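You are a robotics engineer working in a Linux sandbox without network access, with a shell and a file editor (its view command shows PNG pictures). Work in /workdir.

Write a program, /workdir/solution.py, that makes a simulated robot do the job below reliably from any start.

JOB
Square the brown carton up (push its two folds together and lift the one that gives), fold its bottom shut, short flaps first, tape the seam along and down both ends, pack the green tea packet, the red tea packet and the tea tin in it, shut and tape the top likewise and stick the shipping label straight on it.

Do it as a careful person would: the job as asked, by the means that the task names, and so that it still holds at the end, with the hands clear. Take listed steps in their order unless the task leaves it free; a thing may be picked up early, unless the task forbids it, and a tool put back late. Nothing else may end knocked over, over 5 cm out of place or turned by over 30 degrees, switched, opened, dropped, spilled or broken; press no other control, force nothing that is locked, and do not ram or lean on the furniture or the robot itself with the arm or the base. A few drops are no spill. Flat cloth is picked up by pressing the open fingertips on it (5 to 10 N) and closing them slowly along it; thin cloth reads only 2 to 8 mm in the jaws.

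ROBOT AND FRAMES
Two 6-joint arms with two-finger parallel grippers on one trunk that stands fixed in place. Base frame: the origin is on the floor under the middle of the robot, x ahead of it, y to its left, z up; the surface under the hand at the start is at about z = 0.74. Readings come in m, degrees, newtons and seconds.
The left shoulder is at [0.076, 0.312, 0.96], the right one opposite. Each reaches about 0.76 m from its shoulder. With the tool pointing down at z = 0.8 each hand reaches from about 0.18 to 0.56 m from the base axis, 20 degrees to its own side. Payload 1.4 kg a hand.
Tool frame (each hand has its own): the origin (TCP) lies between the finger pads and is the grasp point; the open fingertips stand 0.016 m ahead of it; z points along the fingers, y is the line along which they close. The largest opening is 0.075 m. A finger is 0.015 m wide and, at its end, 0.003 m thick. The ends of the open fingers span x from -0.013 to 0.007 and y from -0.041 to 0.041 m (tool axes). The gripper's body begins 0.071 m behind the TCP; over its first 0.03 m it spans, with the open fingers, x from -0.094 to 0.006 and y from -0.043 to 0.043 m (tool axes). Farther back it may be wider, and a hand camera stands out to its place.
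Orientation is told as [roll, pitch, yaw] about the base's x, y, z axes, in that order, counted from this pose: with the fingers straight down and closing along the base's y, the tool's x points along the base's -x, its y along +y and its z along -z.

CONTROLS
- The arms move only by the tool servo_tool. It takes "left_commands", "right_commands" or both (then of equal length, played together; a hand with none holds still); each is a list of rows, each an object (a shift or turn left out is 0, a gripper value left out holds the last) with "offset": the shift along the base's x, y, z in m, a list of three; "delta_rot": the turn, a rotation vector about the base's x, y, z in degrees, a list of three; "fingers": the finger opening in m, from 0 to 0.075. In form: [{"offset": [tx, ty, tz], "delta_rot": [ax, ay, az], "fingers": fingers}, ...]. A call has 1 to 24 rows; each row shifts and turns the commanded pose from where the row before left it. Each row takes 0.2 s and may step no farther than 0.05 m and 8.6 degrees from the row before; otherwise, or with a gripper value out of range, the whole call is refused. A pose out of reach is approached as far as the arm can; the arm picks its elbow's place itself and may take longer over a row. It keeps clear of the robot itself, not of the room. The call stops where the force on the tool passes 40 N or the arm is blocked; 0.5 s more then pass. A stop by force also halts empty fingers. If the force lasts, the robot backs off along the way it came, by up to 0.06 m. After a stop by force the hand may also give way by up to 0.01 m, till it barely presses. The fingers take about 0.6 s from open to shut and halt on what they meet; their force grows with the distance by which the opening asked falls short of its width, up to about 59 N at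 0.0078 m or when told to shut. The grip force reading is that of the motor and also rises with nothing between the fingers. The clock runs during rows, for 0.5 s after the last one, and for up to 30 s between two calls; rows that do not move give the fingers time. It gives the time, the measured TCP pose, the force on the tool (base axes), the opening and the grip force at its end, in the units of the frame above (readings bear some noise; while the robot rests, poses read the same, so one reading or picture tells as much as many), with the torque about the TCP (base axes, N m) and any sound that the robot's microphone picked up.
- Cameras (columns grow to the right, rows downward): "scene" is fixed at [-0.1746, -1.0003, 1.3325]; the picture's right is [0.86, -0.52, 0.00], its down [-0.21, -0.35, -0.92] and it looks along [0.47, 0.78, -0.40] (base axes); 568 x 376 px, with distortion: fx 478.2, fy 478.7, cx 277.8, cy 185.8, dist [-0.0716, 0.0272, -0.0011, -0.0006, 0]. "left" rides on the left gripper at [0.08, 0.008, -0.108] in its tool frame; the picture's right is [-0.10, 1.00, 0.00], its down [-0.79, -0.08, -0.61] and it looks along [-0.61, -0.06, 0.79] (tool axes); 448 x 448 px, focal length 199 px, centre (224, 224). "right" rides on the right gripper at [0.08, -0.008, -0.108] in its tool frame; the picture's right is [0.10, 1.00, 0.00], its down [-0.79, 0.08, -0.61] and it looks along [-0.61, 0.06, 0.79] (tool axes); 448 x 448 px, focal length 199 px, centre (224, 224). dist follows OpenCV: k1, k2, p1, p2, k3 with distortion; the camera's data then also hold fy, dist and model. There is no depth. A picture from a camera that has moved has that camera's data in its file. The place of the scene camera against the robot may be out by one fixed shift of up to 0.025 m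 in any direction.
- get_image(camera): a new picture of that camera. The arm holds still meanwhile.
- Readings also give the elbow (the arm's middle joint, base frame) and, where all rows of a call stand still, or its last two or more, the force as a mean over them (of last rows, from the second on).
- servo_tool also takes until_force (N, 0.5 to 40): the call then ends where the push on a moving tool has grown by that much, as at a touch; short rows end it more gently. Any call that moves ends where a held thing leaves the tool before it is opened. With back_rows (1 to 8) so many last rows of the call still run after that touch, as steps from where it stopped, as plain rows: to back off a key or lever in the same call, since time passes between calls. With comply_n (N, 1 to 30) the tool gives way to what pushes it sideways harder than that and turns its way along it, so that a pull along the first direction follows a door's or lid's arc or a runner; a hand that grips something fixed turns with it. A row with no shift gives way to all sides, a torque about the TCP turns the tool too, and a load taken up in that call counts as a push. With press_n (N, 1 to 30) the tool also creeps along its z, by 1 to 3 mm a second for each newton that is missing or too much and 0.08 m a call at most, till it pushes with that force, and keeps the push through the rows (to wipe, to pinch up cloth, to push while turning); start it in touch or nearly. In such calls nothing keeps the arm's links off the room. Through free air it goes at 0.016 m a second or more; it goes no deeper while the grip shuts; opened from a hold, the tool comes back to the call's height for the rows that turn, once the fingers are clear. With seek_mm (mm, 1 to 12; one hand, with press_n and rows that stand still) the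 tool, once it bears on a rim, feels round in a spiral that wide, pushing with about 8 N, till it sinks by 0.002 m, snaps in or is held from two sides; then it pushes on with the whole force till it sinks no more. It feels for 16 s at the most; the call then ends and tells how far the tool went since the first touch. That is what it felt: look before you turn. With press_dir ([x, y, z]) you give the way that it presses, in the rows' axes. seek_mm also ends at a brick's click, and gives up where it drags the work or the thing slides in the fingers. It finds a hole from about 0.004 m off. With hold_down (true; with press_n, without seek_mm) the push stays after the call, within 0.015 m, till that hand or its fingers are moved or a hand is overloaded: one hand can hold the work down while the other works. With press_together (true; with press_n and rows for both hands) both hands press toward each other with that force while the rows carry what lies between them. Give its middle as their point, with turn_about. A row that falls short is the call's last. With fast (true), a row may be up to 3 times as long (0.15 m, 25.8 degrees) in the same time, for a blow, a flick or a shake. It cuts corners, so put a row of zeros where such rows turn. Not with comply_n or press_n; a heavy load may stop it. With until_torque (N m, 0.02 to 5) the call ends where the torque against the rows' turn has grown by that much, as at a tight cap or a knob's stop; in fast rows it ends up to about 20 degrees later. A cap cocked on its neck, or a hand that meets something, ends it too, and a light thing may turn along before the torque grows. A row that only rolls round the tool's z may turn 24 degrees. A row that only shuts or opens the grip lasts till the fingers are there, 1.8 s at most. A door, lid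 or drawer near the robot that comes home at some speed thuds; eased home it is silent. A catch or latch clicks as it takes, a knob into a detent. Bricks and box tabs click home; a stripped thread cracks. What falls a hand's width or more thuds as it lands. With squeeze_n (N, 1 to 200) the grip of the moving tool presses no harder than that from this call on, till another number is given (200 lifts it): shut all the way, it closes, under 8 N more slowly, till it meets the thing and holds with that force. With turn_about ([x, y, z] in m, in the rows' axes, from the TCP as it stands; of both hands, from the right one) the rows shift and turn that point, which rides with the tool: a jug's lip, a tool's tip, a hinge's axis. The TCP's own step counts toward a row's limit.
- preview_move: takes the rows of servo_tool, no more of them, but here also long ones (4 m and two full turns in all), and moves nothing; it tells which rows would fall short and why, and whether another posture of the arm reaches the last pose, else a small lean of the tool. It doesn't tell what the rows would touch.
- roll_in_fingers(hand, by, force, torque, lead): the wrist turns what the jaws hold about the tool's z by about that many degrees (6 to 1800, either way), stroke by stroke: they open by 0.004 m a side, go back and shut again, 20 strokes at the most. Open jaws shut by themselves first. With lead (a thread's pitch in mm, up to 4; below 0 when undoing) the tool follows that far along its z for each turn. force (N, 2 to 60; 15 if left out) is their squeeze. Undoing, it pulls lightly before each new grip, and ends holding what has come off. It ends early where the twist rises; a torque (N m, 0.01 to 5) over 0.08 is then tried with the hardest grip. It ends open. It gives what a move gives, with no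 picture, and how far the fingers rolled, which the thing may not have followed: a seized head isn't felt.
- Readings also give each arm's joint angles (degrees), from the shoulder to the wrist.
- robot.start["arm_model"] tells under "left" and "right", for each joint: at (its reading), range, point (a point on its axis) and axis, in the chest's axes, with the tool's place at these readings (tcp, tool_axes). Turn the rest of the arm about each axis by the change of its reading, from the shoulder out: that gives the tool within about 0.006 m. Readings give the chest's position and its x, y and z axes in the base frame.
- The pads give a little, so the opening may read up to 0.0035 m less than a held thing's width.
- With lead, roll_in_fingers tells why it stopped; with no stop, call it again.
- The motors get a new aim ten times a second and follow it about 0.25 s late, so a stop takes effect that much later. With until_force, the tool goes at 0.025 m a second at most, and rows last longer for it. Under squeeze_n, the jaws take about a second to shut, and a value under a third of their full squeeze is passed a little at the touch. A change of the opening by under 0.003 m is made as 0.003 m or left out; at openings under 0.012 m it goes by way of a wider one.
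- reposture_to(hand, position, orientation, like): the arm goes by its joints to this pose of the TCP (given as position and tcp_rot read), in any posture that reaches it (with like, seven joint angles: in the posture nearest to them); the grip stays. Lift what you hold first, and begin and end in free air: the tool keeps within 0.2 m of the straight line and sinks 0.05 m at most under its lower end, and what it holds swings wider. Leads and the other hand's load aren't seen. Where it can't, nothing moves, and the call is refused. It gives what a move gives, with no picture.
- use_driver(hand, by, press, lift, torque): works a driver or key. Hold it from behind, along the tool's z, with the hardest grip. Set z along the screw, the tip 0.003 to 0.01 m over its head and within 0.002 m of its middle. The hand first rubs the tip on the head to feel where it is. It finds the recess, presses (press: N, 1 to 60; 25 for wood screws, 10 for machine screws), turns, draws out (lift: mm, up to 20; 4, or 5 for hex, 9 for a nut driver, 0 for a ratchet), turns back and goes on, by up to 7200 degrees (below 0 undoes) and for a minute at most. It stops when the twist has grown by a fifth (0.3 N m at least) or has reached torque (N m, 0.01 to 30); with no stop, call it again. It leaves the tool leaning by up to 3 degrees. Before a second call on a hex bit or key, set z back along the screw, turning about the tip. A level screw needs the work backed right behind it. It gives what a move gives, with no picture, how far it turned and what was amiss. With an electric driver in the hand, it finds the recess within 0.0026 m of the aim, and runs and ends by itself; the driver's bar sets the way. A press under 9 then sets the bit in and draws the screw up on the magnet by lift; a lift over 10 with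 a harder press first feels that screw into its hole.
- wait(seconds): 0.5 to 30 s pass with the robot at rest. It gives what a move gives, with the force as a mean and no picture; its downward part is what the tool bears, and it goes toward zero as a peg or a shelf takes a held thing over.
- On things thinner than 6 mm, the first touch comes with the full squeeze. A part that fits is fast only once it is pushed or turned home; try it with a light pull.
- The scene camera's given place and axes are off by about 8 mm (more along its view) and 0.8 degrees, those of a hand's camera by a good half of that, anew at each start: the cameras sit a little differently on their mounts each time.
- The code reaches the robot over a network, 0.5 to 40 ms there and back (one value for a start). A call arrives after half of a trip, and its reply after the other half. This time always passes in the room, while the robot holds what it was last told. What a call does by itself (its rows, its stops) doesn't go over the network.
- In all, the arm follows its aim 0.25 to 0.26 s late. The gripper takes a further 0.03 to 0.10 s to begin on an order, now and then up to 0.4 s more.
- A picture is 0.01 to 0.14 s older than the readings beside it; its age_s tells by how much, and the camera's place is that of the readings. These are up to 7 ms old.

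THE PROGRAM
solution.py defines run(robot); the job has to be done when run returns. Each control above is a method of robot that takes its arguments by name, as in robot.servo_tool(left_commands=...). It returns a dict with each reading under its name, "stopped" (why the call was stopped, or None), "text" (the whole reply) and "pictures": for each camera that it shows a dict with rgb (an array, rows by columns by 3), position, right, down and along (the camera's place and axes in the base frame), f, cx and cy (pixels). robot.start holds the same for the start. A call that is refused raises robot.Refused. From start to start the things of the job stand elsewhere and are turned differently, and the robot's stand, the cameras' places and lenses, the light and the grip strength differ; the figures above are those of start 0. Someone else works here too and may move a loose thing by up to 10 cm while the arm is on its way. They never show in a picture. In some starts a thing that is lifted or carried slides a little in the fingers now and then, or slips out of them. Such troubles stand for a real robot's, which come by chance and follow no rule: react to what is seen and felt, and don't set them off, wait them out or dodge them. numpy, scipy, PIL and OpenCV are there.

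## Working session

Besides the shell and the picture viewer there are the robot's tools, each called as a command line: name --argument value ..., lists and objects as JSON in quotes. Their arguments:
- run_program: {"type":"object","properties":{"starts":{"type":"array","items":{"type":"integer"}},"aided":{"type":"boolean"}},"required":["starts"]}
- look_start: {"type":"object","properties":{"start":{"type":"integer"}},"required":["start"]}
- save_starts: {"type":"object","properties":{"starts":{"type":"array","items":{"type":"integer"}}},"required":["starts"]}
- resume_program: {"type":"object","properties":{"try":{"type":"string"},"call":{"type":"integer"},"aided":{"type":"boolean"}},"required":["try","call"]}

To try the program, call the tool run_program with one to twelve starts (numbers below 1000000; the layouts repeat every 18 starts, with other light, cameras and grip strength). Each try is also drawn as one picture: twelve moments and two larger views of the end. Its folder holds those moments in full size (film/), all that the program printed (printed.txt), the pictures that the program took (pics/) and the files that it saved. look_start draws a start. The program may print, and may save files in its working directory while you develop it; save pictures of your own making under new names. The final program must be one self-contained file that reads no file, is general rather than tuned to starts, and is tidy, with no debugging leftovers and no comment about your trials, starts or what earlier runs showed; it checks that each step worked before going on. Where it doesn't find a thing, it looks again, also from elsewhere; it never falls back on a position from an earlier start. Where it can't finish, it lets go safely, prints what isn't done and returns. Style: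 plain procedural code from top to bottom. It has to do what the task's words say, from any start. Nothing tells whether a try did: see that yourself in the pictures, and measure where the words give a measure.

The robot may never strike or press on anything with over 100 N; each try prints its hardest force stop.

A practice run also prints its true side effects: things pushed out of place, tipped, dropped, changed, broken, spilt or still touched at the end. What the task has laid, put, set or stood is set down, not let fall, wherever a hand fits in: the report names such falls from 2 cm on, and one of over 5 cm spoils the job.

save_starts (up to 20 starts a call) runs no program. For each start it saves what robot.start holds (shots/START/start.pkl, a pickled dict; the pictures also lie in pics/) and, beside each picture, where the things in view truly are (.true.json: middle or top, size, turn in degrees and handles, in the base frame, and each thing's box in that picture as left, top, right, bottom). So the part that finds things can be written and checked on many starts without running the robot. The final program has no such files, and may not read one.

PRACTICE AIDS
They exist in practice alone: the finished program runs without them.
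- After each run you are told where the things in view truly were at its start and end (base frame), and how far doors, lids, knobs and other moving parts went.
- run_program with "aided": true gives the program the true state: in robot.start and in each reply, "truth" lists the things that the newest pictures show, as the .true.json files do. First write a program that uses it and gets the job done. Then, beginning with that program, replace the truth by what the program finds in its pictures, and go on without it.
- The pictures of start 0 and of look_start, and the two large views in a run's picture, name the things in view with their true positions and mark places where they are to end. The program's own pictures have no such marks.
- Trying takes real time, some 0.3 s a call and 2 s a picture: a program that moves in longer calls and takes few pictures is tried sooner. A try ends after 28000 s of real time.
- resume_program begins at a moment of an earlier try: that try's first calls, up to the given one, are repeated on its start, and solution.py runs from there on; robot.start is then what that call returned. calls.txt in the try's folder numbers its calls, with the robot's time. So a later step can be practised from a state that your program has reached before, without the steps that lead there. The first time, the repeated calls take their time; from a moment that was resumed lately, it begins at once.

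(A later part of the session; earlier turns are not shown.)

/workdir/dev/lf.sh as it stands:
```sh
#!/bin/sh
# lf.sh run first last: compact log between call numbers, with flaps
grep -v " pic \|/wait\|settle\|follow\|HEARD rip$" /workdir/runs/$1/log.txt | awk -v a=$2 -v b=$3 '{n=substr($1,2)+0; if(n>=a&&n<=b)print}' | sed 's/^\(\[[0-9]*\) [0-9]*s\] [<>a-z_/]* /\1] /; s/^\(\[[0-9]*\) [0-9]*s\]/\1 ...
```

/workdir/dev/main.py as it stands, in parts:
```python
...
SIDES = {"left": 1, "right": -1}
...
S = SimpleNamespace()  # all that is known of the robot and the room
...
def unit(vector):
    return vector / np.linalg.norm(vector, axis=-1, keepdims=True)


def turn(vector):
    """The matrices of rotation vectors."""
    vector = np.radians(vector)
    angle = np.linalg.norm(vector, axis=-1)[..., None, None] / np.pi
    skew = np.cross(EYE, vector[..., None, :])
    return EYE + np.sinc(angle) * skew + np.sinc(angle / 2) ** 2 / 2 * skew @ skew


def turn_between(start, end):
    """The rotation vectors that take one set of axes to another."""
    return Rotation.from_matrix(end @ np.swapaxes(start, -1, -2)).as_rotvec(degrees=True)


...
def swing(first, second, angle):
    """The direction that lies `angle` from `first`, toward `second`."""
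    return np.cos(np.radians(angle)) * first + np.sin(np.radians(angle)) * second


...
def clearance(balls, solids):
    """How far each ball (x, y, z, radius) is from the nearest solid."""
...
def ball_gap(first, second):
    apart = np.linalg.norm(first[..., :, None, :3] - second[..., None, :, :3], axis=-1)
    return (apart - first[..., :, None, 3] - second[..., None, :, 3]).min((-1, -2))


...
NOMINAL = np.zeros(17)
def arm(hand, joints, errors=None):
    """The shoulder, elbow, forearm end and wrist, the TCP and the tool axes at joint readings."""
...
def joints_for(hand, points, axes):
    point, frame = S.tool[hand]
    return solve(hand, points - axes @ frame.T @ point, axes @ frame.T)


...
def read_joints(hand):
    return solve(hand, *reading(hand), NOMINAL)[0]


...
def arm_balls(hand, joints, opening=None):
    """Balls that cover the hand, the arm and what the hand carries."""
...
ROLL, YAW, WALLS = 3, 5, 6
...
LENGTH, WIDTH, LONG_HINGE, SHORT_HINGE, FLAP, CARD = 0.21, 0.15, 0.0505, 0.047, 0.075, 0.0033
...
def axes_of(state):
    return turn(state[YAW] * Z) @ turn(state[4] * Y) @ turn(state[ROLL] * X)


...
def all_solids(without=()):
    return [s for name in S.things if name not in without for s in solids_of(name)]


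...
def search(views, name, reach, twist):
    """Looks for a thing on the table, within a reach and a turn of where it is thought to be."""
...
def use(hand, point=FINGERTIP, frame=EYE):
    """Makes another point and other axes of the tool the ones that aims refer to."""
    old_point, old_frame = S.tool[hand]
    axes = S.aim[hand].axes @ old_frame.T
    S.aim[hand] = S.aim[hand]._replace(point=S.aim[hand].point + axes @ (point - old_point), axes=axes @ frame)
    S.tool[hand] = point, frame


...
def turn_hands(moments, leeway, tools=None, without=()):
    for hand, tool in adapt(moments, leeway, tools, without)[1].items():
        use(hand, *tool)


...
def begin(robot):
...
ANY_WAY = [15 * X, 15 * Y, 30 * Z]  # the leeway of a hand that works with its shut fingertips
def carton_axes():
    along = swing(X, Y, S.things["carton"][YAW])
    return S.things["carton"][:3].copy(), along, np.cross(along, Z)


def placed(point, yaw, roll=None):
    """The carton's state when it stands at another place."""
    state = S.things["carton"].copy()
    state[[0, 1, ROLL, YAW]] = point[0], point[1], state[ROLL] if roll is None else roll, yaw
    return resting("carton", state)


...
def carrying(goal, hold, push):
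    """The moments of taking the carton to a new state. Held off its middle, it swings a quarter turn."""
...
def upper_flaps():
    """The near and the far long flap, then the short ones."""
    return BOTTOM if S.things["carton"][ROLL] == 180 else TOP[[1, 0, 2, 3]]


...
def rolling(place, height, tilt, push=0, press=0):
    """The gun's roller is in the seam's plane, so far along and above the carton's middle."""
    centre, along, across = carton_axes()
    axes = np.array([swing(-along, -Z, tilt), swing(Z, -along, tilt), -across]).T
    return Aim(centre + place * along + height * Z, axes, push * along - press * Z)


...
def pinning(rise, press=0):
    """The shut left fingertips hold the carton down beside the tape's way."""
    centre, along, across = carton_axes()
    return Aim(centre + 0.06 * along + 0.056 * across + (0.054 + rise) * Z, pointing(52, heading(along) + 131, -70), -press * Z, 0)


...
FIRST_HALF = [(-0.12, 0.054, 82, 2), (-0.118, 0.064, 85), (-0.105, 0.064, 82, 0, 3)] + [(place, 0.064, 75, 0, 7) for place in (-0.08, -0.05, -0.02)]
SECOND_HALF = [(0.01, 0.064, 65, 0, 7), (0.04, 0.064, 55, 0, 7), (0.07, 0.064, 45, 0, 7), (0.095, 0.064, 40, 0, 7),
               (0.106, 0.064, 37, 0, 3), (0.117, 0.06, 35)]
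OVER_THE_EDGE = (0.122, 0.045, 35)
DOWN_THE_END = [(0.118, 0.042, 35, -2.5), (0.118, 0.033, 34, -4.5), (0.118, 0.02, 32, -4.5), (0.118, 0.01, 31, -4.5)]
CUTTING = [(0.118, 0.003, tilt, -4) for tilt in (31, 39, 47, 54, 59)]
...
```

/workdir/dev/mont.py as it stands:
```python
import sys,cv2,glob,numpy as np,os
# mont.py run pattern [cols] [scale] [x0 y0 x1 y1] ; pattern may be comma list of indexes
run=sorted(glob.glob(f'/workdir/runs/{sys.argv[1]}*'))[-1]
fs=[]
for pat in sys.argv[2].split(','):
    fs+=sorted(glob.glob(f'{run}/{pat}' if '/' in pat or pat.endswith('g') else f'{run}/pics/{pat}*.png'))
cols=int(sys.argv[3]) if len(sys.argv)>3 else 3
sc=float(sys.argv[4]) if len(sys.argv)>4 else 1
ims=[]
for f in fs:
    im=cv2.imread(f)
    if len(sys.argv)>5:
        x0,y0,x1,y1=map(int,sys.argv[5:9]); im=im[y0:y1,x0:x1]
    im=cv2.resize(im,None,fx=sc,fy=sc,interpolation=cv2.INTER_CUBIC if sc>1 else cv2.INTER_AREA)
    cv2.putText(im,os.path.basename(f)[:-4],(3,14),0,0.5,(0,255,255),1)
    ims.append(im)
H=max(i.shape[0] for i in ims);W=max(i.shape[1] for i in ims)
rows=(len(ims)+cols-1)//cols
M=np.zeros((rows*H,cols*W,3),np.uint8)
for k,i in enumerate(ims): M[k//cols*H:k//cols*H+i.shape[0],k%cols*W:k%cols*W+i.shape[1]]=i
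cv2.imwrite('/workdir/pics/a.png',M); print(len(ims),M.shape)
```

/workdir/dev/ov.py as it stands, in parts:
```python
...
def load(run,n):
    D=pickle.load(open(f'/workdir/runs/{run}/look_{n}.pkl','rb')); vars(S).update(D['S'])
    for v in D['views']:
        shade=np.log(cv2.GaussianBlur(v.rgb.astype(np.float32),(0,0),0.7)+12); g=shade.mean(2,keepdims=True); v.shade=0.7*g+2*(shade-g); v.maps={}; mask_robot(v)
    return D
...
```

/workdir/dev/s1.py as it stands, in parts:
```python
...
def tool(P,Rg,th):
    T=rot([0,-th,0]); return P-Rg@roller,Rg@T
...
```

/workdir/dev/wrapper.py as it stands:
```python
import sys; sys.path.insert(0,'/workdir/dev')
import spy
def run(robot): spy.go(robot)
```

```bash
cd /workdir; for s in 062_start28 062_start32 061_start1 060_start1; do echo $s; grep -B2 -A1 "pack/let_go" runs/$s/log.txt | grep -v "^--" | sed 's/^\(\[[0-9]*\) [0-9]*s\] [<>a-z_/]* /\1] /; s/ p-\?0 / /g; s/  */ /g; s/\[[-0-9na ]*|[-0-9na ]*\]//g; s/ h\[.*//; s/ w8[0-9.]*//; s/\[ /[/g' | cut -c1-120 | head -12; done; sh dev/lf.sh 062_start25 619 627 n 150 | sed 's/ w[0-9.]*//'
```

```text
062_start28
[509] r e=[-1 0 1]/0 F=[1 0 1] g51 (413 -250 792) r-0 y99.9  (429 -196 792) y11.0 t6
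[510] r e=[9 1 6]/2 F=[-4 0 7] g51 (416 -249 797) r4 y100.0  (439 -195 780) y11.0 t7
[511] r e=[9 1 5]/2 F=[-3 0 9] g60 (419 -248 799) r5 y99.3 
[512] r e=[-4 -1 -1]/1 F=[1 -1 -2] g60 (416 -247 792) r-0 y98.4 
062_start32
[594] r e=[1 1 4]/0 F=[0 0 2] g51 (437 -245 792) r-0 y95.8  (456 -193 793) y6.0 t5
[595] r e=[4 -1 2]/1 F=[-1 0 2] g51 (438 -245 793) r1 y95.8  (458 -195 774) y6.0 t6
[596] r e=[5 -1 1]/2 F=[0 -1 2] g60 (439 -244 794) r1 y95.6 
[597] r e=[0 -2 0]/0 F=[0 0 -1] g60 (439 -244 792) r-0 y95.5 
061_start1
060_start1
[619] r [-1 -1 -1]/0 [-3 0 0] g52 (381 -249 792) r0 y97.1  (397 -205 888) y11.0 t8
[620] r [0 -8 0]/2 [-2 1 10] g52 (381 -251 795) r0 p-2 y97.2  (399 -212 872) y11.0 t6
[621] r [0 6 0]/1 [0 0 1] g52 (384 -252 792) r-0 y95.5  (399 -201 853) y11.0 t9
[622] r [0 3 0]/1 [-1 0 1] g52 (384 -252 792) r-0 y95.5  (398 -203 834) y11.0 t8
[623] r [0 -1 0]/0 [-1 0 2] g52 (384 -252 792) r-0 y95.5  (399 -206 816) y11.0 t7
[624] r [-1 -1 -1]/1 [-1 0 4] g52 (384 -253 792) r-0 y95.5  (397 -206 801) y9.0 t6
[625] r [10 1 3]/2 [-2 1 8] g51 (385 -253 792) r0 y95.5  (407 -204 791) y9.0 t22
[626] r [11 1 2]/3 [-2 1 6] g60 (388 -253 797) r3 y95.5 
[627] r [-5 0 -2]/1 [0 -1 -2] g60 (385 -253 792) r-0 y95.3 grep: runs/060_start1/log.txt: No such file or directory
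```

```bash
cd /workdir; for r in 057 058 059 060 061; do echo $r $(head -2 runs/${r}_start1/notes.txt 2>/dev/null| cut -c1-90 | tr '\n' ' '); done; for s in 25 28 32; do grep "pack/let_go" runs/062_start$s/log.txt | cut -c1-12 | tr '\n' ' '; ls runs/062_start$s/film | tail -6 | tr '\n' ' '; echo; done;  grep -B2 "pack/let_go" runs/05[789]_start1/log.txt | grep -v "^--" | sed 's/^.*\(\[[0-9]*\) [0-9]*s\] [<>a-z_/]* /\1] /; s/ p-\?0 / /g; s/  */ /g; s/\[[-0-9na ]*|[-0-9na ]*\]//g; s/ h\[.*//; s/ w8[0-9.]*//; s/\[ /[/g' | cut -c1-120 | head -12
```

```text
057 [199 410s] resumed /workdir/runs/054_start1/state_409.9_199_5.pkl [199 410s] === step 5 fold the long bottom flaps
058 [199 410s] resumed /workdir/runs/054_start1/state_409.9_199_5.pkl [199 410s] === step 5 fold the long bottom flaps
059
060
061 [757 1119s] resumed /workdir/runs/058_start1/state_1118.8_757_15.pkl [757 1119s] === step 13 tape the top
[521 760s] < [626 891s] < 06_744s.png 07_796s.png 08_826s.png 09_909s.png 10_958s.png 11_1025s.png 
[511 748s] < 06_512s.png 07_622s.png 08_665s.png 09_752s.png 10_757s.png 11_779s.png 
[596 874s] < 06_705s.png 07_769s.png 08_792s.png 09_835s.png 10_883s.png 11_904s.png 
[519] r e=[0 0 2]/0 F=[-1 0 1] g51 (433 -253 792) r-0 y96.9  (414 -300 791) y-172.0 t4
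[520] r e=[-2 2 0]/0 F=[-1 -1 1] g51 (432 -253 792) r0 y96.7  (411 -300 771) y-173.0 t4
[521] r e=[0 2 -1]/1 F=[0 0 2] g60 (430 -254 792) r-0 y96.8 
[576] r e=[-3 -1 -1]/0 F=[0 1 1] g52 (432 -253 792) r-0 y96.7  (447 -200 790) y6.0 t7
[577] r e=[3 -1 0]/1 F=[0 0 3] g52 (432 -253 793) r1 y96.6  (453 -201 773) y6.0 t8
[578] r e=[5 -1 0]/1 F=[-5 0 3] g60 (433 -252 793) r1 y96.3 
[634] r e=[0 -1 -2]/0 F=[-1 1 1] g49 (433 -252 792) r0 y96.3  (394 -194 793) y8.0 t11
[635] r e=[0 0 1]/0 F=[-2 0 14] g49 (433 -252 792) r0 y96.3  (394 -193 778) y8.0 t11
[636] r e=[2 -1 -2]/0 F=[-1 0 5] g58 (431 -253 793) r0 y96.2 
```

```bash
cd /workdir; cat > /tmp/p.py <<'E'
import sys; sys.path.insert(0,'/workdir/dev')
from ov import *
import pickle
np.set_printoptions(precision=3,suppress=True,linewidth=200)
for r,n in ((20,146),(18,163),(34,146),(28,146),(31,146),(25,146),(21,155),(18,229)):
    D=pickle.load(open(f'/workdir/runs/062_start{r}/look_{n}.pkl','rb')); vars(S).update(D['S'])
    st=S.things['carton']; across=carton_axes()[2]
    ms=carrying(placed(S.spot,90,180),(-0.035*across)@axes_of(st),5)
    o=[]
    for h in SIDES:
        g=[];g2=[]
        for m in ms[2:9:2]:
            j,sp=joints_for(h,m[h].point,m[h].axes); b=arm_balls(h,j,0)[:22]
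            ax=axes_of(m['carton'])[:,0]*SIDES[h]
            d=(b[:,:3]-m['carton'][:3])@ax-0.105-CARD-b[:,3]
            g.append(int(1000*d[6:].min())); g2.append(int(1000*clearance(b,all_solids(['carton'])).min()))
        t=m[h].axes@S.tool[h][1].T
        o.append(f"{h[0]} twist {Rotation.from_matrix(S.tool[h][1]).as_rotvec(degrees=True).round()} wall {g} things {g2[1]} x.n {t[:,0]@ax:.2f} z.n {t[:,2]@ax:.2f}")
    print(r,'far %.2f'%S.far,*o)
E
python /tmp/p.py
```

```text
20 far 0.63 l twist [0. 0. 0.] wall [16, 16, 16, 16] things 81 x.n -0.00 z.n -0.57 r twist [0. 0. 0.] wall [16, 16, 16, 16] things 115 x.n -0.00 z.n -0.57
18 far 0.69 l twist [0. 0. 0.] wall [16, 16, 16, 16] things 88 x.n -0.00 z.n -0.57 r twist [0. 0. 0.] wall [16, 16, 16, 16] things 147 x.n -0.00 z.n -0.57
34 far 0.61 l twist [0. 0. 0.] wall [16, 16, 16, 16] things 69 x.n -0.00 z.n -0.57 r twist [0. 0. 0.] wall [16, 16, 16, 16] things 138 x.n -0.00 z.n -0.57
28 far 0.61 l twist [0. 0. 0.] wall [16, 16, 16, 16] things 75 x.n -0.00 z.n -0.57 r twist [0. 0. 0.] wall [16, 16, 16, 16] things 118 x.n -0.00 z.n -0.57
31 far 0.58 l twist [0. 0. 0.] wall [16, 16, 16, 16] things 67 x.n -0.00 z.n -0.57 r twist [0. 0. 0.] wall [16, 16, 16, 16] things 133 x.n -0.00 z.n -0.57
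25 far 0.57 l twist [0. 0. 0.] wall [16, 16, 16, 16] things 68 x.n -0.00 z.n -0.57 r twist [0. 0. 0.] wall [16, 16, 16, 16] things 131 x.n -0.00 z.n -0.57
21 far 0.63 l twist [0. 0. 0.] wall [16, 16, 16, 16] things 72 x.n -0.00 z.n -0.57 r twist [0. 0. 0.] wall [16, 16, 16, 16] things 136 x.n -0.00 z.n -0.57
18 far 0.69 l twist [0. 0. 0.] wall [16, 16, 16, 16] things 80 x.n -0.00 z.n -0.57 r twist [0. 0. 0.] wall [16, 16, 16, 16] things 174 x.n -0.00 z.n -0.57
```

```bash
cd /workdir; ls runs/062_start32/look_3* runs/062_start21/look_3* runs/062_start28/look_3* runs/062_start25/look_3* | tr '\n' ' ' | sed 's/runs.062_//g'; cat > /tmp/p.py <<'E'
import sys; sys.path.insert(0,'/workdir/dev')
from ov import *
import pickle,glob
np.set_printoptions(precision=3,suppress=True,linewidth=200)
for r in (32,21,28,25):
    f=sorted(glob.glob(f'/workdir/runs/062_start{r}/look_3[0-3]*.pkl'))[-1]
    D=pickle.load(open(f,'rb')); vars(S).update(D['S']); S.things['carton'][upper_flaps()]=90; S.opening['left']=0
    turn_hands([dict(left=pinning(0.05))] + [dict(left=pinning(0), right=rolling(*stage)) for stage in (SECOND_HALF + DOWN_THE_END + CUTTING)[::2]],{"left": ANY_WAY, "right": []})
    jl=joints_for('left',*pinning(0)[:2])[0]; L=arm_balls('left',jl,0); o=[]
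    for st in SECOND_HALF[1:]+[OVER_THE_EDGE,DOWN_THE_END[-1],CUTTING[0],CUTTING[-1]]:
        j=joints_for('right',*rolling(*st)[:2])[0]; R=arm_balls('right',j); R=np.vstack([R[:22],R[-11:]])
        d=np.linalg.norm(L[:,None,:3]-R[None,:,:3],axis=-1)-L[:,None,3]-R[None,:,3]
        a,b=np.unravel_index(d.argmin(),d.shape); o.append(f'{d.min()*1000:.0f}({a},{b})')
    print(r,f[-8:],S.things['carton'][[0,1,5]],jl.round(),*o)
E
python /tmp/p.py
```

```text
start21/look_314.pkl start21/look_359.pkl start21/look_365.pkl start25/look_303.pkl start25/look_309.pkl start25/look_327.pkl start25/look_378.pkl start25/look_392.pkl start25/look_397.pkl start28/look_305.pkl start28/look_311.pkl start28/look_326.pkl start28/look_378.pkl start28/look_392.pkl start28/look_397.pkl start32/look_309.pkl start32/look_354.pkl start32/look_360.pkl 32 _309.pkl [  0.446  -0.158 122.283] [-28.  57.  50.  46.  35. -13.] 106(29,1) 79(28,1) 54(25,11) 41(25,11) 33(25,11) 33(25,11) 36(24,11) 38(24,11) 78(21,1)
21 _314.pkl [  0.423  -0.188 123.052] [-31.  56.  51.  42.  33. -12.] 113(29,1) 90(28,1) 76(25,11) 64(25,11) 57(25,11) 58(25,11) 60(24,11) 63(24,11) 89(21,1)
28 _326.pkl [  0.414  -0.168 122.056] [-28.  56.  52.  50.  33.  -9.] 108(29,1) 83(28,1) 60(25,11) 49(25,11) 43(25,11) 43(24,11) 43(24,11) 46(24,11) 88(26,11)
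25 _327.pkl [  0.373  -0.159 122.115] [-32.  45.  66.  50.  39.  -6.] 102(29,1) 82(26,11) 62(25,11) 56(24,11) 45(24,11) 43(24,11) 51(23,11) 53(23,11) 77(21,1)
```

```bash
cd /workdir; cat >> /tmp/p.py <<'E'
    o=[]
    for st in SECOND_HALF[2:4]+[OVER_THE_EDGE,DOWN_THE_END[-1]]:
        j=joints_for('right',*rolling(*st)[:2])[0]; R=arm_balls('right',j); 
        g=lambda A,B: int(1000*ball_gap(A,B))
        o.append(f'gun-L {g(R[22:-11],L)} cam-L {g(R[19:22],L)} motor-L {g(R[16:19],L)} Rarm-L {g(R[-11:],L)} |')
    print('   ',*o)
E
python /tmp/p.py | grep gun; sh dev/lf.sh 062_start21 340 345 n 165 | sed 's/right hand : //' | cut -c1-130;  python dev/mont.py 062_start32 'film/0[3-6]*' 2 0.7; ls runs/062_start32/film runs/062_start21/film | tr '\n' ' '; grep -h "^\[34[0-9] .*SHORT" runs/062_start32/log.txt runs/062_start21/log.txt | cut -c1-10 | tr '\n' ' '
```

```text
    gun-L 29 cam-L 170 motor-L 117 Rarm-L 143 | gun-L 26 cam-L 149 motor-L 90 Rarm-L 116 | gun-L 1 cam-L 130 motor-L 65 Rarm-L 93 | gun-L 22 cam-L 140 motor-L 65 Rarm-L 85 |
    gun-L 29 cam-L 186 motor-L 135 Rarm-L 164 | gun-L 39 cam-L 169 motor-L 112 Rarm-L 139 | gun-L 21 cam-L 153 motor-L 90 Rarm-L 121 | gun-L 40 cam-L 164 motor-L 91 Rarm-L 113 |
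    gun-L 29 cam-L 176 motor-L 123 Rarm-L 148 | gun-L 30 cam-L 156 motor-L 96 Rarm-L 124 | gun-L 5 cam-L 138 motor-L 75 Rarm-L 102 | gun-L 29 cam-L 146 motor-L 73 Rarm-L 96 |
    gun-L 28 cam-L 175 motor-L 117 Rarm-L 143 | gun-L 25 cam-L 160 motor-L 95 Rarm-L 124 | gun-L 23 cam-L 144 motor-L 77 Rarm-L 105 | gun-L 36 cam-L 153 motor-L 81 Rarm-L 102 |
[340] l [1 1 -1]/1 [3 2 16] (426 -188 866) r180 y123.8 w88.1  (440 -217 1080) y-54.0 t91
[341] r [-1 14 -5]/3 [1 0 6] g22 (426 -188 866) r180 y123.8 w88.1  (410 -160 1081) y-51.0 t93
[342] r [-1 3 -6]/1 [0 0 2] g22 (426 -188 866) r180 y123.7 w88.1  (379 -116 1075) y-55.0 t91
[343] r [-1 3 -5]/1 [-1 -2 3] g22 (426 -188 866) r180 y123.7 w88.1  (350 -70 1065) y-56.0 t91
[344] ## SHORT row 4 (row 4: the arm would meet the other arm; short by 0.011 m and 1.0 degrees)
[344] r [4 0 -5]/2 [0 -1 2] g22 (426 -188 866) r180 y123.7 w88.1  (337 -46 1062) y-56.0 t92
[345] ## SHORT row 1 (row 1: the arm would meet the other arm; short by 0.012 m and 5.0 degrees)
[345] r [10 -10 -5]/5 [0 0 3] g22 (426 -188 866) r180 y123.7 w88.1  (337 -46 1062) y-56.0 t92
4 (560, 896, 3)
runs/062_start21/film: 00_0s.png 01_52s.png 02_103s.png 03_148s.png 04_245s.png 05_318s.png 06_440s.png 07_470s.png 08_528s.png 09_620s.png 10_718s.png 11_739s.png  runs/062_start32/film: 00_0s.png 01_78s.png 02_166s.png 03_298s.png 04_443s.png 05_511s.png 06_705s.png 07_769s.png 08_792s.png 09_835s.png 10_883s.png 11_904s.png [340 552s] [341 553s] [342 554s] [343 555s] [344 556s] [345 556s] [346 557s] [347 558s] [348 558s] [349 559s] [344 567s] [345 568s] [346 568s] [347 569s] [348 570s] [349 571s] 
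```

```bash
cd /workdir; cat > dev/probe.py <<'E'
import sys,pickle,glob; sys.path.insert(0,'/workdir/dev')
import main as M
from main import *
def run(robot):
    begin(robot); now={h:read_joints(h) for h in SIDES}
    D=pickle.load(open('/workdir/runs/062_start32/look_309.pkl','rb')); vars(S).update(D['S']); S.calibration=np.zeros(40)
    rnd=np.random.default_rng(1); out=[]
    while len(out)<220:
        S.things['carton'][[0,1,YAW]]=rnd.uniform([0.36,-0.2,105],[0.46,-0.05,135])
        a=pinning(0); use('left')
        jl,sp=joints_for('left',a.point+rnd.normal(size=3)*0.02,turn(rnd.normal(size=3)*18)@a.axes)
        st=[rolling(*s) for s in [FIRST_HALF[-2]]+SECOND_HALF[:4]+[OVER_THE_EDGE,CUTTING[0],(0.15,0,31),(0.18,0,31)]]
        jr,sr=joints_for('right',np.array([s.point for s in st]),np.array([s.axes for s in st]))
        jr=jr[:np.argmax(np.r_[sr,-1]<2)]
        if sp<3 or len(jr)<5: continue
        safeR=np.array([-10,0,80,20,90,0.]); 
        L=np.array([now['left'],now['left'],(now['left']+jl)/2,jl]+[jl]*(len(jr)+1)); R=np.array([now['right'],safeR,safeR,safeR,(safeR+jr[0])/2,*jr])
        cmd={}
        for h,P in (('left',L),('right',R)):
            _,t,ax=arm(h,P,NOMINAL)
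            cmd[h+'_commands']=[{'offset':s.tolist(),'delta_rot':w.tolist()} for s,w in zip(np.diff(t,axis=0),turn_between(ax[:-1],ax[1:]))]
        try: r=robot.preview_move(**cmd)
        except robot.Refused as e: r=dict(text='REFUSED '+str(e))
        out.append((L,R,r['text']))
    pickle.dump(out,open('/workdir/dev/probe.pkl','wb'))
E
cat > solution.py <<'E'
import sys; sys.path.insert(0,'/workdir/dev')
import probe
def run(robot): probe.run(robot)
E
```

```text
(no output)
```

run_program --starts '[0]'

```text
start 0: the program ran to its end; ended at 4 s after 220 calls; force stops 0; side effects: none; picture: runs/063_start0/film.png
truly, at the start (base frame, m): brown carton middle [0.43, -0.141, 0.742], turned -91.0 degrees; tea packet middle [0.379, 0.246, 0.768], turned -91.0 degrees; brown carton inside top [0.385, -0.141, 0.818], turned -91.0 degrees; tea packet middle [0.376, 0.084, 0.768], turned -91.0 degrees; tea tin middle [0.378, 0.165, 0.768], turned -91.0 degrees; shipping label middle [0.548, 0.162, 0.823], turned -91.0 degrees; brown carton left bottom flap middle [0.345, -0.11, 0.748], turned to 0.0 degrees (shut 90.0, open 0.0); brown carton front bottom flap middle [0.341, -0.14, 0.742], turned to 0.0 degrees (shut 90.0, open 0.0); brown carton left wall middle [0.43, -0.111, 0.748], turned to 2.0 degrees (shut 90.0, open 0.0); brown carton back bottom flap middle [0.339, -0.29, 0.751], turned to 0.0 degrees (shut 90.0, open 0.0); brown carton left top flap middle [0.515, -0.112, 0.748], turned to 0.0 degrees (shut 90.0, open 0.0); brown carton back wall middle [0.427, -0.291, 0.751], turned to 178.0 degrees (shut 90.0, open 0.0); brown carton right bottom flap middle [0.342, -0.32, 0.744], turned to -0.0 degrees (shut 90.0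, open 0.0); brown carton front top flap middle [0.519, -0.143, 0.742], turned to 0.0 degrees (shut 90.0, open 0.0); brown carton right wall middle [0.427, -0.321, 0.744], turned to 2.0 degrees (shut 90.0, open 0.0); brown carton back top flap middle [0.516, -0.292, 0.751], turned to 0.0 degrees (shut 90.0, open 0.0)
truly, at the end (base frame, m): brown carton middle [0.43, -0.141, 0.742], turned -91.0 degrees; tea packet middle [0.379, 0.246, 0.768], turned -91.0 degrees; brown carton inside top [0.385, -0.141, 0.818], turned -91.0 degrees; tea packet middle [0.376, 0.084, 0.768], turned -91.0 degrees; tea tin middle [0.378, 0.165, 0.768], turned -91.0 degrees; shipping label middle [0.548, 0.162, 0.823], turned -91.0 degrees; brown carton left bottom flap middle [0.345, -0.11, 0.748], turned to 0.0 degrees (shut 90.0, open 0.0); brown carton front bottom flap middle [0.341, -0.14, 0.742], turned to 0.0 degrees (shut 90.0, open 0.0); brown carton left wall middle [0.43, -0.111, 0.748], turned to 2.0 degrees (shut 90.0, open 0.0); brown carton back bottom flap middle [0.339, -0.29, 0.751], turned to 0.0 degrees (shut 90.0, open 0.0); brown carton left top flap middle [0.515, -0.112, 0.748], turned to 0.0 degrees (shut 90.0, open 0.0); brown carton back wall middle [0.427, -0.291, 0.751], turned to 178.0 degrees (shut 90.0, open 0.0); brown carton right bottom flap middle [0.342, -0.32, 0.744], turned to -0.0 degrees (shut 90.0, open 0.0); brown carton front top flap middle [0.519, -0.143, 0.742], turned to 0.0 degrees (shut 90.0, open 0.0); brown carton right wall middle [0.427, -0.321, 0.744], turned to 2.0 degrees (shut 90.0, open 0.0); brown carton back top flap middle [0.516, -0.292, 0.751], turned to 0.0 degrees (shut 90.0, open 0.0)
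truly, parts that move: brown carton left bottom flap turns from 90 (shut) to 0 (open) degrees: 0 at the start, 0 to 0 on the way, 0 at the end; brown carton front bottom flap turns from 90 (shut) to 0 (open) degrees: 0 at the start, 0 to 0 on the way, 0 at the end; brown carton left wall turns from 90 (shut) to 0 (open) degrees: 2 at the start, 2 to 2 on the way, 2 at the end; brown carton back bottom flap turns from 90 (shut) to 0 (open) degrees: 0 at the start, 0 to 0 on the way, 0 at the end; brown carton left top flap turns from 90 (shut) to 0 (open) degrees: 0 at the start, 0 to 0 on the way, 0 at the end; brown carton back wall turns from 90 (shut) to 0 (open) degrees: 178 at the start, 178 to 178 on the way, 178 at the end; brown carton right bottom flap turns from 90 (shut) to 0 (open) degrees: -0 at the start, -0 to -0 on the way, -0 at the end; brown carton front top flap turns from 90 (shut) to 0 (open) degrees: 0 at the start, 0 to 0 on the way, 0 at the end
```

```bash
cd /workdir; cp dev/wrapper.py solution.py; python -c "
import pickle
o=pickle.load(open('dev/probe.pkl','rb'))
for L,R,t in o[:3]: print(len(R),t[:520],'\n')
print(sum('other arm' in t for _,_,t in o),len(o))"
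```

```text
14 right hand would fall short: row 8, 9, 10, 11, 12, 13 (row 8: the arm would meet the other arm; short by 0.014 m and 2.0 degrees; no clear posture reaches the last pose from here; it does with the tool turned by [-1.0, 13.0, 7.0] degrees about the base axes) 

14 right hand would fall short: row 13 (row 13: the arm would meet the robot's body; short by 0.017 m and 0.0 degrees; no clear posture reaches the last pose from here; it does with the tool turned by [-4.0, 12.0, 7.0] degrees about the base axes) 

14 every row is in reach 

129 220
```

```bash
cd /workdir; cat > /tmp/q.py <<'E'
import sys,re,pickle; sys.path.insert(0,'/workdir/dev')
from main import *
np.set_printoptions(precision=3,suppress=True,linewidth=200)
S.calibration=np.zeros(40); S.load={h:np.zeros((0,4)) for h in SIDES}; S.opening=dict(left=.075,right=.075)
o=pickle.load(open('dev/probe.pkl','rb')); B=[];F=[];BB=[]
for L,R,t in o:
    m=re.search(r'right hand would fall short: row (\d+).*?\(row (\d+): ([^;]*); short by ([\d.]+) m',t)
    if 'left hand' in t: continue
    n=int(m[2]) if m else len(R)
    F+=[(L[k],R[k]) for k in range(5,n)]
    if m and n>=6:
        d=np.linalg.norm(arm('right',R[n])[1]-arm('right',R[n-1])[1]); s=np.clip(1-float(m[4])/d,0,1)
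        (B if 'other arm' in m[3] else BB).append((L[n],R[n-1]+s*(R[n]-R[n-1])))
print(len(B),len(F),len(BB))
def segs(h,j):
    p,t,a=arm(h,j); return [(p[0],p[1]),(p[1],p[2]),(p[2],p[3]),(p[3],p[3]+0.1*a[:,2]),(t-0.07*a[:,2],t),(t+a@[0.08,0,-0.108],)*2]
u=np.linspace(0,1,25)[:,None]
def dist(l,r): return np.array([[np.linalg.norm((a+u*(b-a))[:,None]-(c+u*(d-c))[None],axis=2).min() for c,d in segs('right',r)] for a,b in segs('left',l)])
DB=np.array([dist(*x) for x in B]); DF=np.array([dist(*x) for x in F])
print('min free'); print(DF.min(0)); print('boundary median'); print(np.median(DB,0)); print(DB.std(0))
g=lambda X:np.array([ball_gap(arm_balls('left',l),arm_balls('right',r)) for l,r in X])
gb,gf=g(B),g(F); print('my gap at boundary',np.percentile(gb,[0,5,25,50,75,95,100]),'free',np.percentile(gf,[0,1,5]))
k=np.argsort(gb)[::8]
for i in k: print('%.3f'%gb[i],DB[i][:2,2:5].ravel(),B[i][0].round())
for l,r in BB[:4]: p,t,a=arm('right',r); print('body',p[3],t,t+a@[0.08,0,-0.108])
E
python /tmp/q.py
```

```text
128 1358 27
min free
[[0.372 0.157 0.099 0.087 0.09  0.21 ]
 [0.356 0.179 0.152 0.088 0.069 0.196]
 [0.373 0.244 0.193 0.111 0.063 0.192]
 [0.37  0.284 0.226 0.129 0.066 0.18 ]
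 [0.339 0.295 0.244 0.165 0.092 0.158]
 [0.299 0.228 0.182 0.107 0.053 0.111]]
boundary median
[[0.48  0.239 0.177 0.146 0.181 0.252]
 [0.469 0.245 0.192 0.122 0.122 0.236]
 [0.517 0.351 0.31  0.214 0.161 0.281]
 [0.487 0.386 0.344 0.25  0.178 0.271]
 [0.439 0.37  0.341 0.257 0.183 0.247]
 [0.47  0.343 0.301 0.221 0.155 0.228]]
[[0.041 0.042 0.041 0.05  0.051 0.037]
 [0.039 0.029 0.028 0.028 0.029 0.021]
 [0.046 0.052 0.066 0.066 0.057 0.05 ]
 [0.036 0.04  0.054 0.056 0.052 0.041]
 [0.033 0.025 0.033 0.033 0.032 0.029]
 [0.048 0.044 0.039 0.038 0.04  0.04 ]]
my gap at boundary [-0.01  -0.003  0.011  0.025  0.039  0.07   0.084] free [-0.003  0.006  0.02 ]
-0.010 [0.325 0.309 0.333 0.191 0.104 0.098] [-45.  42.  67.  33.  80.   2.]
-0.002 [0.122 0.093 0.137 0.202 0.168 0.171] [-28.  26.  98.  25.  48. -14.]
0.002 [0.142 0.093 0.136 0.208 0.143 0.154] [-20.  48.  66.  62.  44.  13.]
0.008 [0.138 0.107 0.15  0.219 0.164 0.151] [-20.  20. 116.   6.  35.  12.]
0.011 [0.152 0.093 0.132 0.231 0.168 0.177] [-26.  42.  68.  62.  25.  37.]
0.016 [0.162 0.099 0.135 0.188 0.115 0.102] [-21.  40. 100.   5.  32. -53.]
0.018 [0.146 0.124 0.167 0.15  0.095 0.1  ] [-20.  32.  89.  41.  50. -17.]
0.021 [0.197 0.197 0.244 0.161 0.101 0.091] [-24.  31.  87.  42.  53.  49.]
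0.025 [0.172 0.1   0.091 0.222 0.123 0.092] [-25.  71.  37.  60.  19. -22.]
0.029 [0.17  0.153 0.185 0.167 0.108 0.11 ] [-28.  54.  46.  68.  49.  10.]
0.033 [0.177 0.123 0.161 0.178 0.108 0.106] [-36.  42.  65.  51.  56. -21.]
0.036 [0.159 0.153 0.196 0.158 0.127 0.134] [-15.  39. 102. -17.  15. -35.]
0.039 [0.172 0.171 0.22  0.166 0.13  0.135] [-18.  26. 101.  29.  29.  41.]
0.046 [0.231 0.19  0.21  0.226 0.152 0.118] [-32.  56.  55.  55.  28. -21.]
0.063 [0.228 0.187 0.205 0.224 0.152 0.132] [-33.  60.  35.  70.  43.   8.]
0.068 [0.219 0.185 0.208 0.218 0.156 0.14 ] [-25.  57.  48.  68.  34.  -1.]
body [0.018 0.016 1.047] [0.178 0.048 0.994] [ 0.105 -0.063  0.977]
body [0.022 0.025 1.047] [0.184 0.047 0.994] [ 0.104 -0.059  0.977]
body [0.024 0.034 1.047] [0.184 0.065 0.994] [ 0.11  -0.046  0.976]
body [0.026 0.04  1.047] [0.187 0.072 0.994] [ 0.113 -0.039  0.977]
```

```bash
cd /workdir; sed -i '/^DB=/,$d' /tmp/q.py; cat >> /tmp/q.py <<'E'
from scipy.optimize import least_squares
def prep(X):
    L=np.array([x[0] for x in X]); R=np.array([x[1] for x in X]); p,_,_=arm('left',L); _,t,a=arm('right',R)
    n=swing(Z,swing(X_,Y,L[:,:1]),L[:,1:2]+L[:,2:3]-90); return p,n,t,a
X_=np.eye(3)[0]; PB,PF=prep(B),prep(F)
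def sd(q,a,b):
    d=b-a; s=np.clip(((q-a)*d).sum(1)/(d*d).sum(1),0,1); return np.linalg.norm(q-a-s[:,None]*d,axis=1)
def gap(x,P):
    p,n,t,a=P; k=p[1]+x[0]*n; g=[]
    for b in x[3:].reshape(-1,4):
        q=t+a@b[:3]; g+=[sd(q,p[0],p[1])-x[1]-b[3],sd(q,k,p[2])-0.04-b[3],sd(q,p[1],k)-x[2]-b[3]]
    return np.min(g,0)
best=None; rnd=np.random.default_rng(0)
for it in range(12):
    x0=np.r_[0.06,0.04,0.04,(np.array([[-.044,0,-.16,.05],[-.08,0.03,-.08,.03],[-.02,0.03,-.08,.03]])+rnd.normal(size=(3,4))*0.01).ravel()]
    r=least_squares(lambda x:np.r_[gap(x,PB),np.minimum(gap(x,PF),0),0.03*(x-x0)],x0,loss='soft_l1',f_scale=0.004)
    if best is None or r.cost<best.cost: best=r
x=best.x; print(x[:3],x[3:].reshape(-1,4)); print(np.percentile(gap(x,PB),[0,5,25,50,75,95,100]),np.percentile(gap(x,PF),[0,1]))
E
python /tmp/q.py
```

```text
128 1358 27
[0.029 0.04  0.076] [[-0.162  0.058 -0.152 -0.03 ]
 [-0.1    0.094 -0.062 -0.011]
 [-0.026  0.017 -0.09   0.067]]
[-0.014 -0.01  -0.004  0.001  0.005  0.014  0.024] [-0.011 -0.001]
```

```bash
cd /workdir; sed -i '/^from scipy.optimize/,$d' /tmp/q.py; cat >> /tmp/q.py <<'E'
from scipy.optimize import least_squares
g=lambda X:np.array([ball_gap(arm_balls('left',l),arm_balls('right',r)) for l,r in X])
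gb=g(B)
for i in np.argsort(-gb)[:14:2]:
    l,r=B[i]; D=dist(l,r); a,b=np.unravel_index(D.argmin(),D.shape); print('%.3f'%gb[i],l.round(),r.round(),'min',a,b,'%.3f'%D.min(),arm('right',r)[1])
def prep(X):
    L=np.array([x[0] for x in X]); R=np.array([x[1] for x in X]); p,_,_=arm('left',L); _,t,a=arm('right',R)
    f=unit(p[2]-p[1]); s=swing(Y,-np.eye(3)[0],L[:,:1]); return p,np.stack([f,s,np.cross(f,s)],-1),t,a
PB,PF=prep(B),prep(F)
def gap(x,P):
    p,fr,t,a=P; g=[]
    for b in x[:8].reshape(-1,4):
        q=t+a@b[:3]
        for c in x[8:].reshape(-1,4): g.append(np.linalg.norm(q-p[1]-fr@c[:3],axis=1)-b[3]-c[3])
    return np.min(g,0)
best=None; rnd=np.random.default_rng(0)
for it in range(20):
    x0=(np.array([[-.044,0,-.14,.05],[-.044,0,-.06,.05],[-0.03,0,-.05,.05],[0,0,0,.05],[.08,0,0,.05],[.16,0,0,.05],[.24,0,0,.05]])+rnd.normal(size=(7,4))*0.015).ravel()
    r=least_squares(lambda x:np.r_[gap(x,PB),np.minimum(gap(x,PF),0),0.05*(x-x0)],x0,loss='soft_l1',f_scale=0.004,max_nfev=60)
    if best is None or r.cost<best.cost: best=r
x=best.x; print(x.reshape(-1,4)); print(np.percentile(gap(x,PB),[0,5,25,50,75,95,100]),np.percentile(gap(x,PF),[0,1]))
E
python /tmp/q.py
```

```text
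128 1358 27
0.084 [-26.  57.  80. -45.  10. -53.] [ 65.  -3. 114.   4.  39. -27.] min 1 4 0.166 [ 0.353 -0.011  1.089]
0.074 [-25.  56.  52.  72.  26.  32.] [ 70.   0. 104.  17.  34. -13.] min 1 4 0.149 [0.329 0.014 1.1  ]
0.073 [-27.  55.  57.  61.  21.  43.] [ 67.   0. 102.  24.  32.  -6.] min 1 4 0.152 [ 0.34  -0.01   1.105]
0.070 [-25.  53.  60.  67.  27.  30.] [ 66.  -1. 105.  13.  41. -16.] min 1 4 0.143 [0.347 0.011 1.105]
0.068 [-26.  50.  78.   6.  19. -47.] [ 67.  -1. 107.  14.  36. -17.] min 1 4 0.147 [0.343 0.002 1.098]
0.068 [-23.  58.  50.  80.  22.   4.] [ 63.   2. 101.  14.  42. -15.] min 1 4 0.145 [0.367 0.012 1.106]
0.066 [-28.  55.  48.  80.  39.  32.] [ 69.  -4. 106.  19.  38. -10.] min 1 4 0.138 [0.324 0.001 1.107]
[[-0.186  0.    -0.144  0.018]
 [-0.061  0.031 -0.051  0.066]
 [-0.109  0.083 -0.198  0.095]
 [ 0.006  0.081 -0.014  0.096]
 [ 0.053 -0.043  0.042  0.011]
 [ 0.161 -0.019  0.018 -0.011]
 [ 0.252  0.045  0.004  0.05 ]]
[-0.01  -0.007 -0.002  0.     0.003  0.013  0.024] [-0.018 -0.001]
```

```bash
cd /workdir; sed -i '/^from scipy.optimize/,$d' /tmp/q.py; cat >> /tmp/q.py <<'E'
from scipy.optimize import least_squares
g=lambda X:np.array([ball_gap(arm_balls('left',l),arm_balls('right',r)) for l,r in X])
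gb=g(B); L=np.array([x[0] for x in B]); R=np.array([x[1] for x in B]); p,tl,al=arm('left',L); _,t,a=arm('right',R)
loc=lambda q:np.einsum('ni,nij->nj',q-t,a)
for i in np.argsort(-gb)[:40:4]:
    print('%.3f'%gb[i],'elbow',loc(p[1])[i],'j4',loc(p[2])[i],'Lcam',loc(tl+al@[.08,0,-.108])[i],'Ltcp',loc(tl)[i])
LF=np.array([x[0] for x in F]); RF=np.array([x[1] for x in F]); pf,tf,af=arm('left',LF); _,t2,a2=arm('right',RF)
import matplotlib; matplotlib.use('Agg')
E
python /tmp/q.py 2>&1 | grep -v Traceback | head -12; python -c "
import pickle,re,collections
o=pickle.load(open('dev/probe.pkl','rb'))
print(collections.Counter((re.search(r'row (\d+):',t)[1],re.search(r'short by ([\d.]+)',t)[1][:4]) for _,_,t in o if 'other arm' in t).most_common(14))"
```

```text
128 1358 27
0.084 elbow [-0.162  0.142 -0.039] j4 [-0.009  0.119  0.16 ] Lcam [0.088 0.148 0.125] Ltcp [0.148 0.028 0.121]
0.073 elbow [-0.117  0.172 -0.055] j4 [-0.066  0.052  0.162] Lcam [0.082 0.183 0.15 ] Ltcp [0.151 0.069 0.133]
0.068 elbow [-0.152  0.146 -0.058] j4 [-0.031  0.075  0.152] Lcam [0.061 0.107 0.083] Ltcp [0.155 0.019 0.123]
0.066 elbow [-0.111  0.16  -0.015] j4 [-0.068 -0.011  0.166] Lcam [0.036 0.148 0.132] Ltcp [0.144 0.069 0.124]
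0.061 elbow [-0.14   0.111 -0.004] j4 [-0.027 -0.035  0.169] Lcam [0.049 0.133 0.13 ] Ltcp [0.164 0.066 0.109]
0.052 elbow [-0.102  0.178 -0.068] j4 [-0.058  0.035  0.135] Lcam [0.075 0.152 0.096] Ltcp [0.156 0.045 0.101]
0.046 elbow [-0.153  0.088 -0.032] j4 [-0.032 -0.063  0.129] Lcam [0.068 0.077 0.101] Ltcp [0.185 0.024 0.142]
0.043 elbow [-0.143  0.142 -0.059] j4 [-0.061 -0.035  0.101] Lcam [0.04  0.103 0.063] Ltcp [0.157 0.05  0.103]
0.039 elbow [-0.17   0.026 -0.042] j4 [-0.001  0.068  0.141] Lcam [0.106 0.114 0.087] Ltcp [0.201 0.032 0.137]
0.038 elbow [-0.125  0.04   0.002] j4 [-0.03  -0.074  0.206] Lcam [ 0.044 -0.011  0.083] Ltcp [0.151 0.05  0.137]
  File "/tmp/q.py", line 26, in <module>
[(('8', '0.01'), 10), (('8', '0.05'), 10), (('13', '0.01'), 10), (('13', '0.02'), 9), (('8', '0.03'), 8), (('9', '0.03'), 7), (('10', '0.01'), 7), (('9', '0.02'), 6), (('10', '0.04'), 6), (('9', '0.00'), 5), (('12', '0.01'), 5), (('9', '0.01'), 5), (('7', '0.00'), 4), (('7', '0.01'), 4)]
```

```bash
cd /workdir; sed -i '/^from scipy.optimize/,$d; s/R\[n-1\]+s\*(R\[n\]-R\[n-1\])/R[n]/' /tmp/q.py; cat >> /tmp/q.py <<'E'
from scipy.optimize import least_squares
g=lambda X:np.array([ball_gap(arm_balls('left',l),arm_balls('right',r)) for l,r in X])
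gb,gf=g(B),g(F); print('colliding',np.percentile(gb,[0,25,50,75,90,95,100]),'free',np.percentile(gf,[0,1,2,5,10]))
X_=np.eye(3)[0]
def prep(X):
    L=np.array([x[0] for x in X]); R=np.array([x[1] for x in X]); p,_,_=arm('left',L); _,t,a=arm('right',R)
    n=swing(Z,swing(X_,Y,L[:,:1]),L[:,1:2]+L[:,2:3]-90); return p,n,t,a
PB,PF=prep(B),prep(F)
def sd(q,a,b):
    d=b-a; s=np.clip(((q-a)*d).sum(1)/(d*d).sum(1),0,1); return np.linalg.norm(q-a-s[:,None]*d,axis=1)
def gap(x,P):
    p,n,t,a=P; k=p[1]+x[0]*n; g=[]
    for b in x[3:].reshape(-1,4):
        q=t+a@b[:3]; g+=[sd(q,p[0],p[1])-x[1]-b[3],sd(q,k,p[2])-0.045-b[3],sd(q,p[1],k)-x[2]-b[3]]
    return np.min(g,0)
best=None; rnd=np.random.default_rng(0)
for it in range(12):
    x0=np.r_[0.03,0.045,0.045,(np.array([[-.044,0,-.16,.05],[-.06,0.0,-.08,.05],[-.0,0.0,-.02,.04]])+rnd.normal(size=(3,4))*0.01).ravel()]
    r=least_squares(lambda x:np.r_[np.maximum(gap(x,PB),0),np.minimum(gap(x,PF),0),0.03*(x-x0)],x0,loss='soft_l1',f_scale=0.004)
    if best is None or r.cost<best.cost: best=r
x=best.x; print(x[:3],x[3:].reshape(-1,4)); print(np.percentile(gap(x,PB),[50,75,90,95,100]),np.percentile(gap(x,PF),[0,1]))
E
python /tmp/q.py
```

```text
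128 1358 27
colliding [-0.026 -0.002  0.014  0.028  0.041  0.049  0.065] free [-0.003  0.006  0.012  0.02   0.028]
[0.018 0.037 0.073] [[-0.042 -0.006 -0.173  0.036]
 [-0.033  0.043 -0.089  0.064]
 [ 0.    -0.038 -0.093  0.095]]
[-0.009 -0.001  0.004  0.007  0.024] [-0.007 -0.003]
```

```bash
cd /workdir; cat >> /tmp/q.py <<'E'
import glob
for r in (32,21,28,25):
    f=sorted(glob.glob(f'/workdir/runs/062_start{r}/look_3[0-3]*.pkl'))[-1]
    D=pickle.load(open(f,'rb')); vars(S).update(D['S']); S.things['carton'][upper_flaps()]=90; S.opening['left']=0
    turn_hands([dict(left=pinning(0.05))] + [dict(left=pinning(0), right=rolling(*stage)) for stage in (SECOND_HALF + DOWN_THE_END + CUTTING)[::2]],{"left": ANY_WAY, "right": []})
    jl=joints_for('left',*pinning(0)[:2])[0]
    js=[joints_for('right',*rolling(*st)[:2])[0] for st in SECOND_HALF[1:]+[OVER_THE_EDGE,DOWN_THE_END[-1],CUTTING[0],CUTTING[-1]]]
    S.calibration=np.zeros(40)
    print(r,(1000*gap(x,prep([(jl,j) for j in js]))).round(),D['S']['calibration'][:6].round(1),D['S']['calibration'][17:23].round(1))
E
python /tmp/q.py | tail -4
```

```text
32 [ 79.  34.   6.  -4. -10.  -6.   3.   5.  37.] [ 0.7  0.7 -0.3  2.6 -0.5  2. ] [ 1.2 -0.1 -0.2 -1.2 -1.7  3.2]
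21 [94. 54. 28. 18. 13. 16. 31. 33. 57.] [-0.2  0.7 -0.   3.4  1.7  1.2] [ 0.7 -0.6 -0.1 -0.6  0.7 -0.7]
28 [82. 36. 16. 10.  7. 11. 21. 23. 37.] [-1.3  0.6 -0.9 -0.1  0.5  2.5] [-1.3 -0.5  0.9  4.9  0.9 -0. ]
25 [85. 46. 30. 27. 24. 25. 37. 40. 52.] [-0.7  0.6 -0.9 -0.2  1.6  1.4] [-0.1 -0.2  0.1  0.4 -0.8 -1.3]
```

```bash
cd /workdir; sed -i '/^X_=np.eye/,$d' /tmp/q.py; cat >> /tmp/q.py <<'E'
def feats(X):
    L=arm_balls('left',np.array([x[0] for x in X])); R=arm_balls('right',np.array([x[1] for x in X]))
    return np.linalg.norm(R[:,:22,None,:3]-L[:,None,-11:,:3],axis=-1)
FB,FF=feats(B),feats(F)
for name,idx in (('14,15',[14,15]),('12-15',[12,13,14,15]),('10-15',list(range(10,16))),('16',[16]),('6,7',[6,7]),('6-9,16',[6,7,8,9,16]),('6-9,17',[6,7,8,9,17])):
    gap=lambda x,D:(D[:,idx].min(1)-np.r_[x[0],x[0],x[0],x[1],x[2],x[2],x[2],x[3],x[3],x[3],x[3]]).min(1)
    x0=np.full(4,0.12); r=least_squares(lambda x:np.r_[np.maximum(gap(x,FB),0),np.minimum(gap(x,FF),0),0.03*(x-x0)],x0)
    print(name,r.x,np.percentile(gap(r.x,FB),[50,75,90,95,100]),np.percentile(gap(r.x,FF),[0,1]))
E
python /tmp/q.py | tail -7; cat dev/d2.py | head -60
```

```text
14,15 [0.122 0.158 0.128 0.12 ] [-0.01  -0.003  0.004  0.01   0.026] [-0.015 -0.005]
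12-15 [0.096 0.135 0.106 0.107] [-0.011 -0.003  0.006  0.015  0.032] [-0.016 -0.007]
10-15 [0.072 0.112 0.088 0.094] [-0.012 -0.001  0.01   0.029  0.044] [-0.023 -0.01 ]
16 [0.111 0.157 0.136 0.142] [-0.009  0.004  0.018  0.022  0.046] [-0.026 -0.013]
6,7 [0.118 0.132 0.124 0.093] [-0.004  0.001  0.008  0.014  0.025] [-0.019 -0.009]
6-9,16 [0.09  0.12  0.096 0.081] [-0.008 -0.     0.007  0.012  0.023] [-0.016 -0.007]
6-9,17 [0.093 0.12  0.096 0.081] [-0.008 -0.     0.007  0.013  0.023] [-0.016 -0.007]
import sys; sys.path.insert(0,'/workdir/dev')
from dry import *
import os
A,B=map(int,os.environ.get('K','1,99').split(','))
def f():
    if A>2: S.things['carton'][WALLS]=90; S.things['carton']=placed(S.spot if A<8 else S.packing_spot,90 if A<8 else 100,90 if A==3 else 180 if A<8 else 360)
    if A>4: S.things['carton'][BOTTOM[2:]]=88
    if A>5: S.things['carton'][BOTTOM[:2]]=53 if A==6 else 90
    if A==7: S.things['carton'][YAW]=122
    if A>10:
        for n in ITEMS: S.things[n][:2]=S.spot[:2]
    if A>11: S.things['carton'][TOP[2:]]=88
    if A>12: S.things['carton'][TOP[:2]]=53 if A==13 else 90
    if A>13: S.things['carton'][YAW]=122
    S.things['carton']=resting('carton',S.things['carton'])
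    for k,(n,s) in enumerate(STEPS):
        if A<=k<=B: OUT.append('#%d'%k); s()
for st in map(int,sys.argv[1:]): dry(st,f)
```

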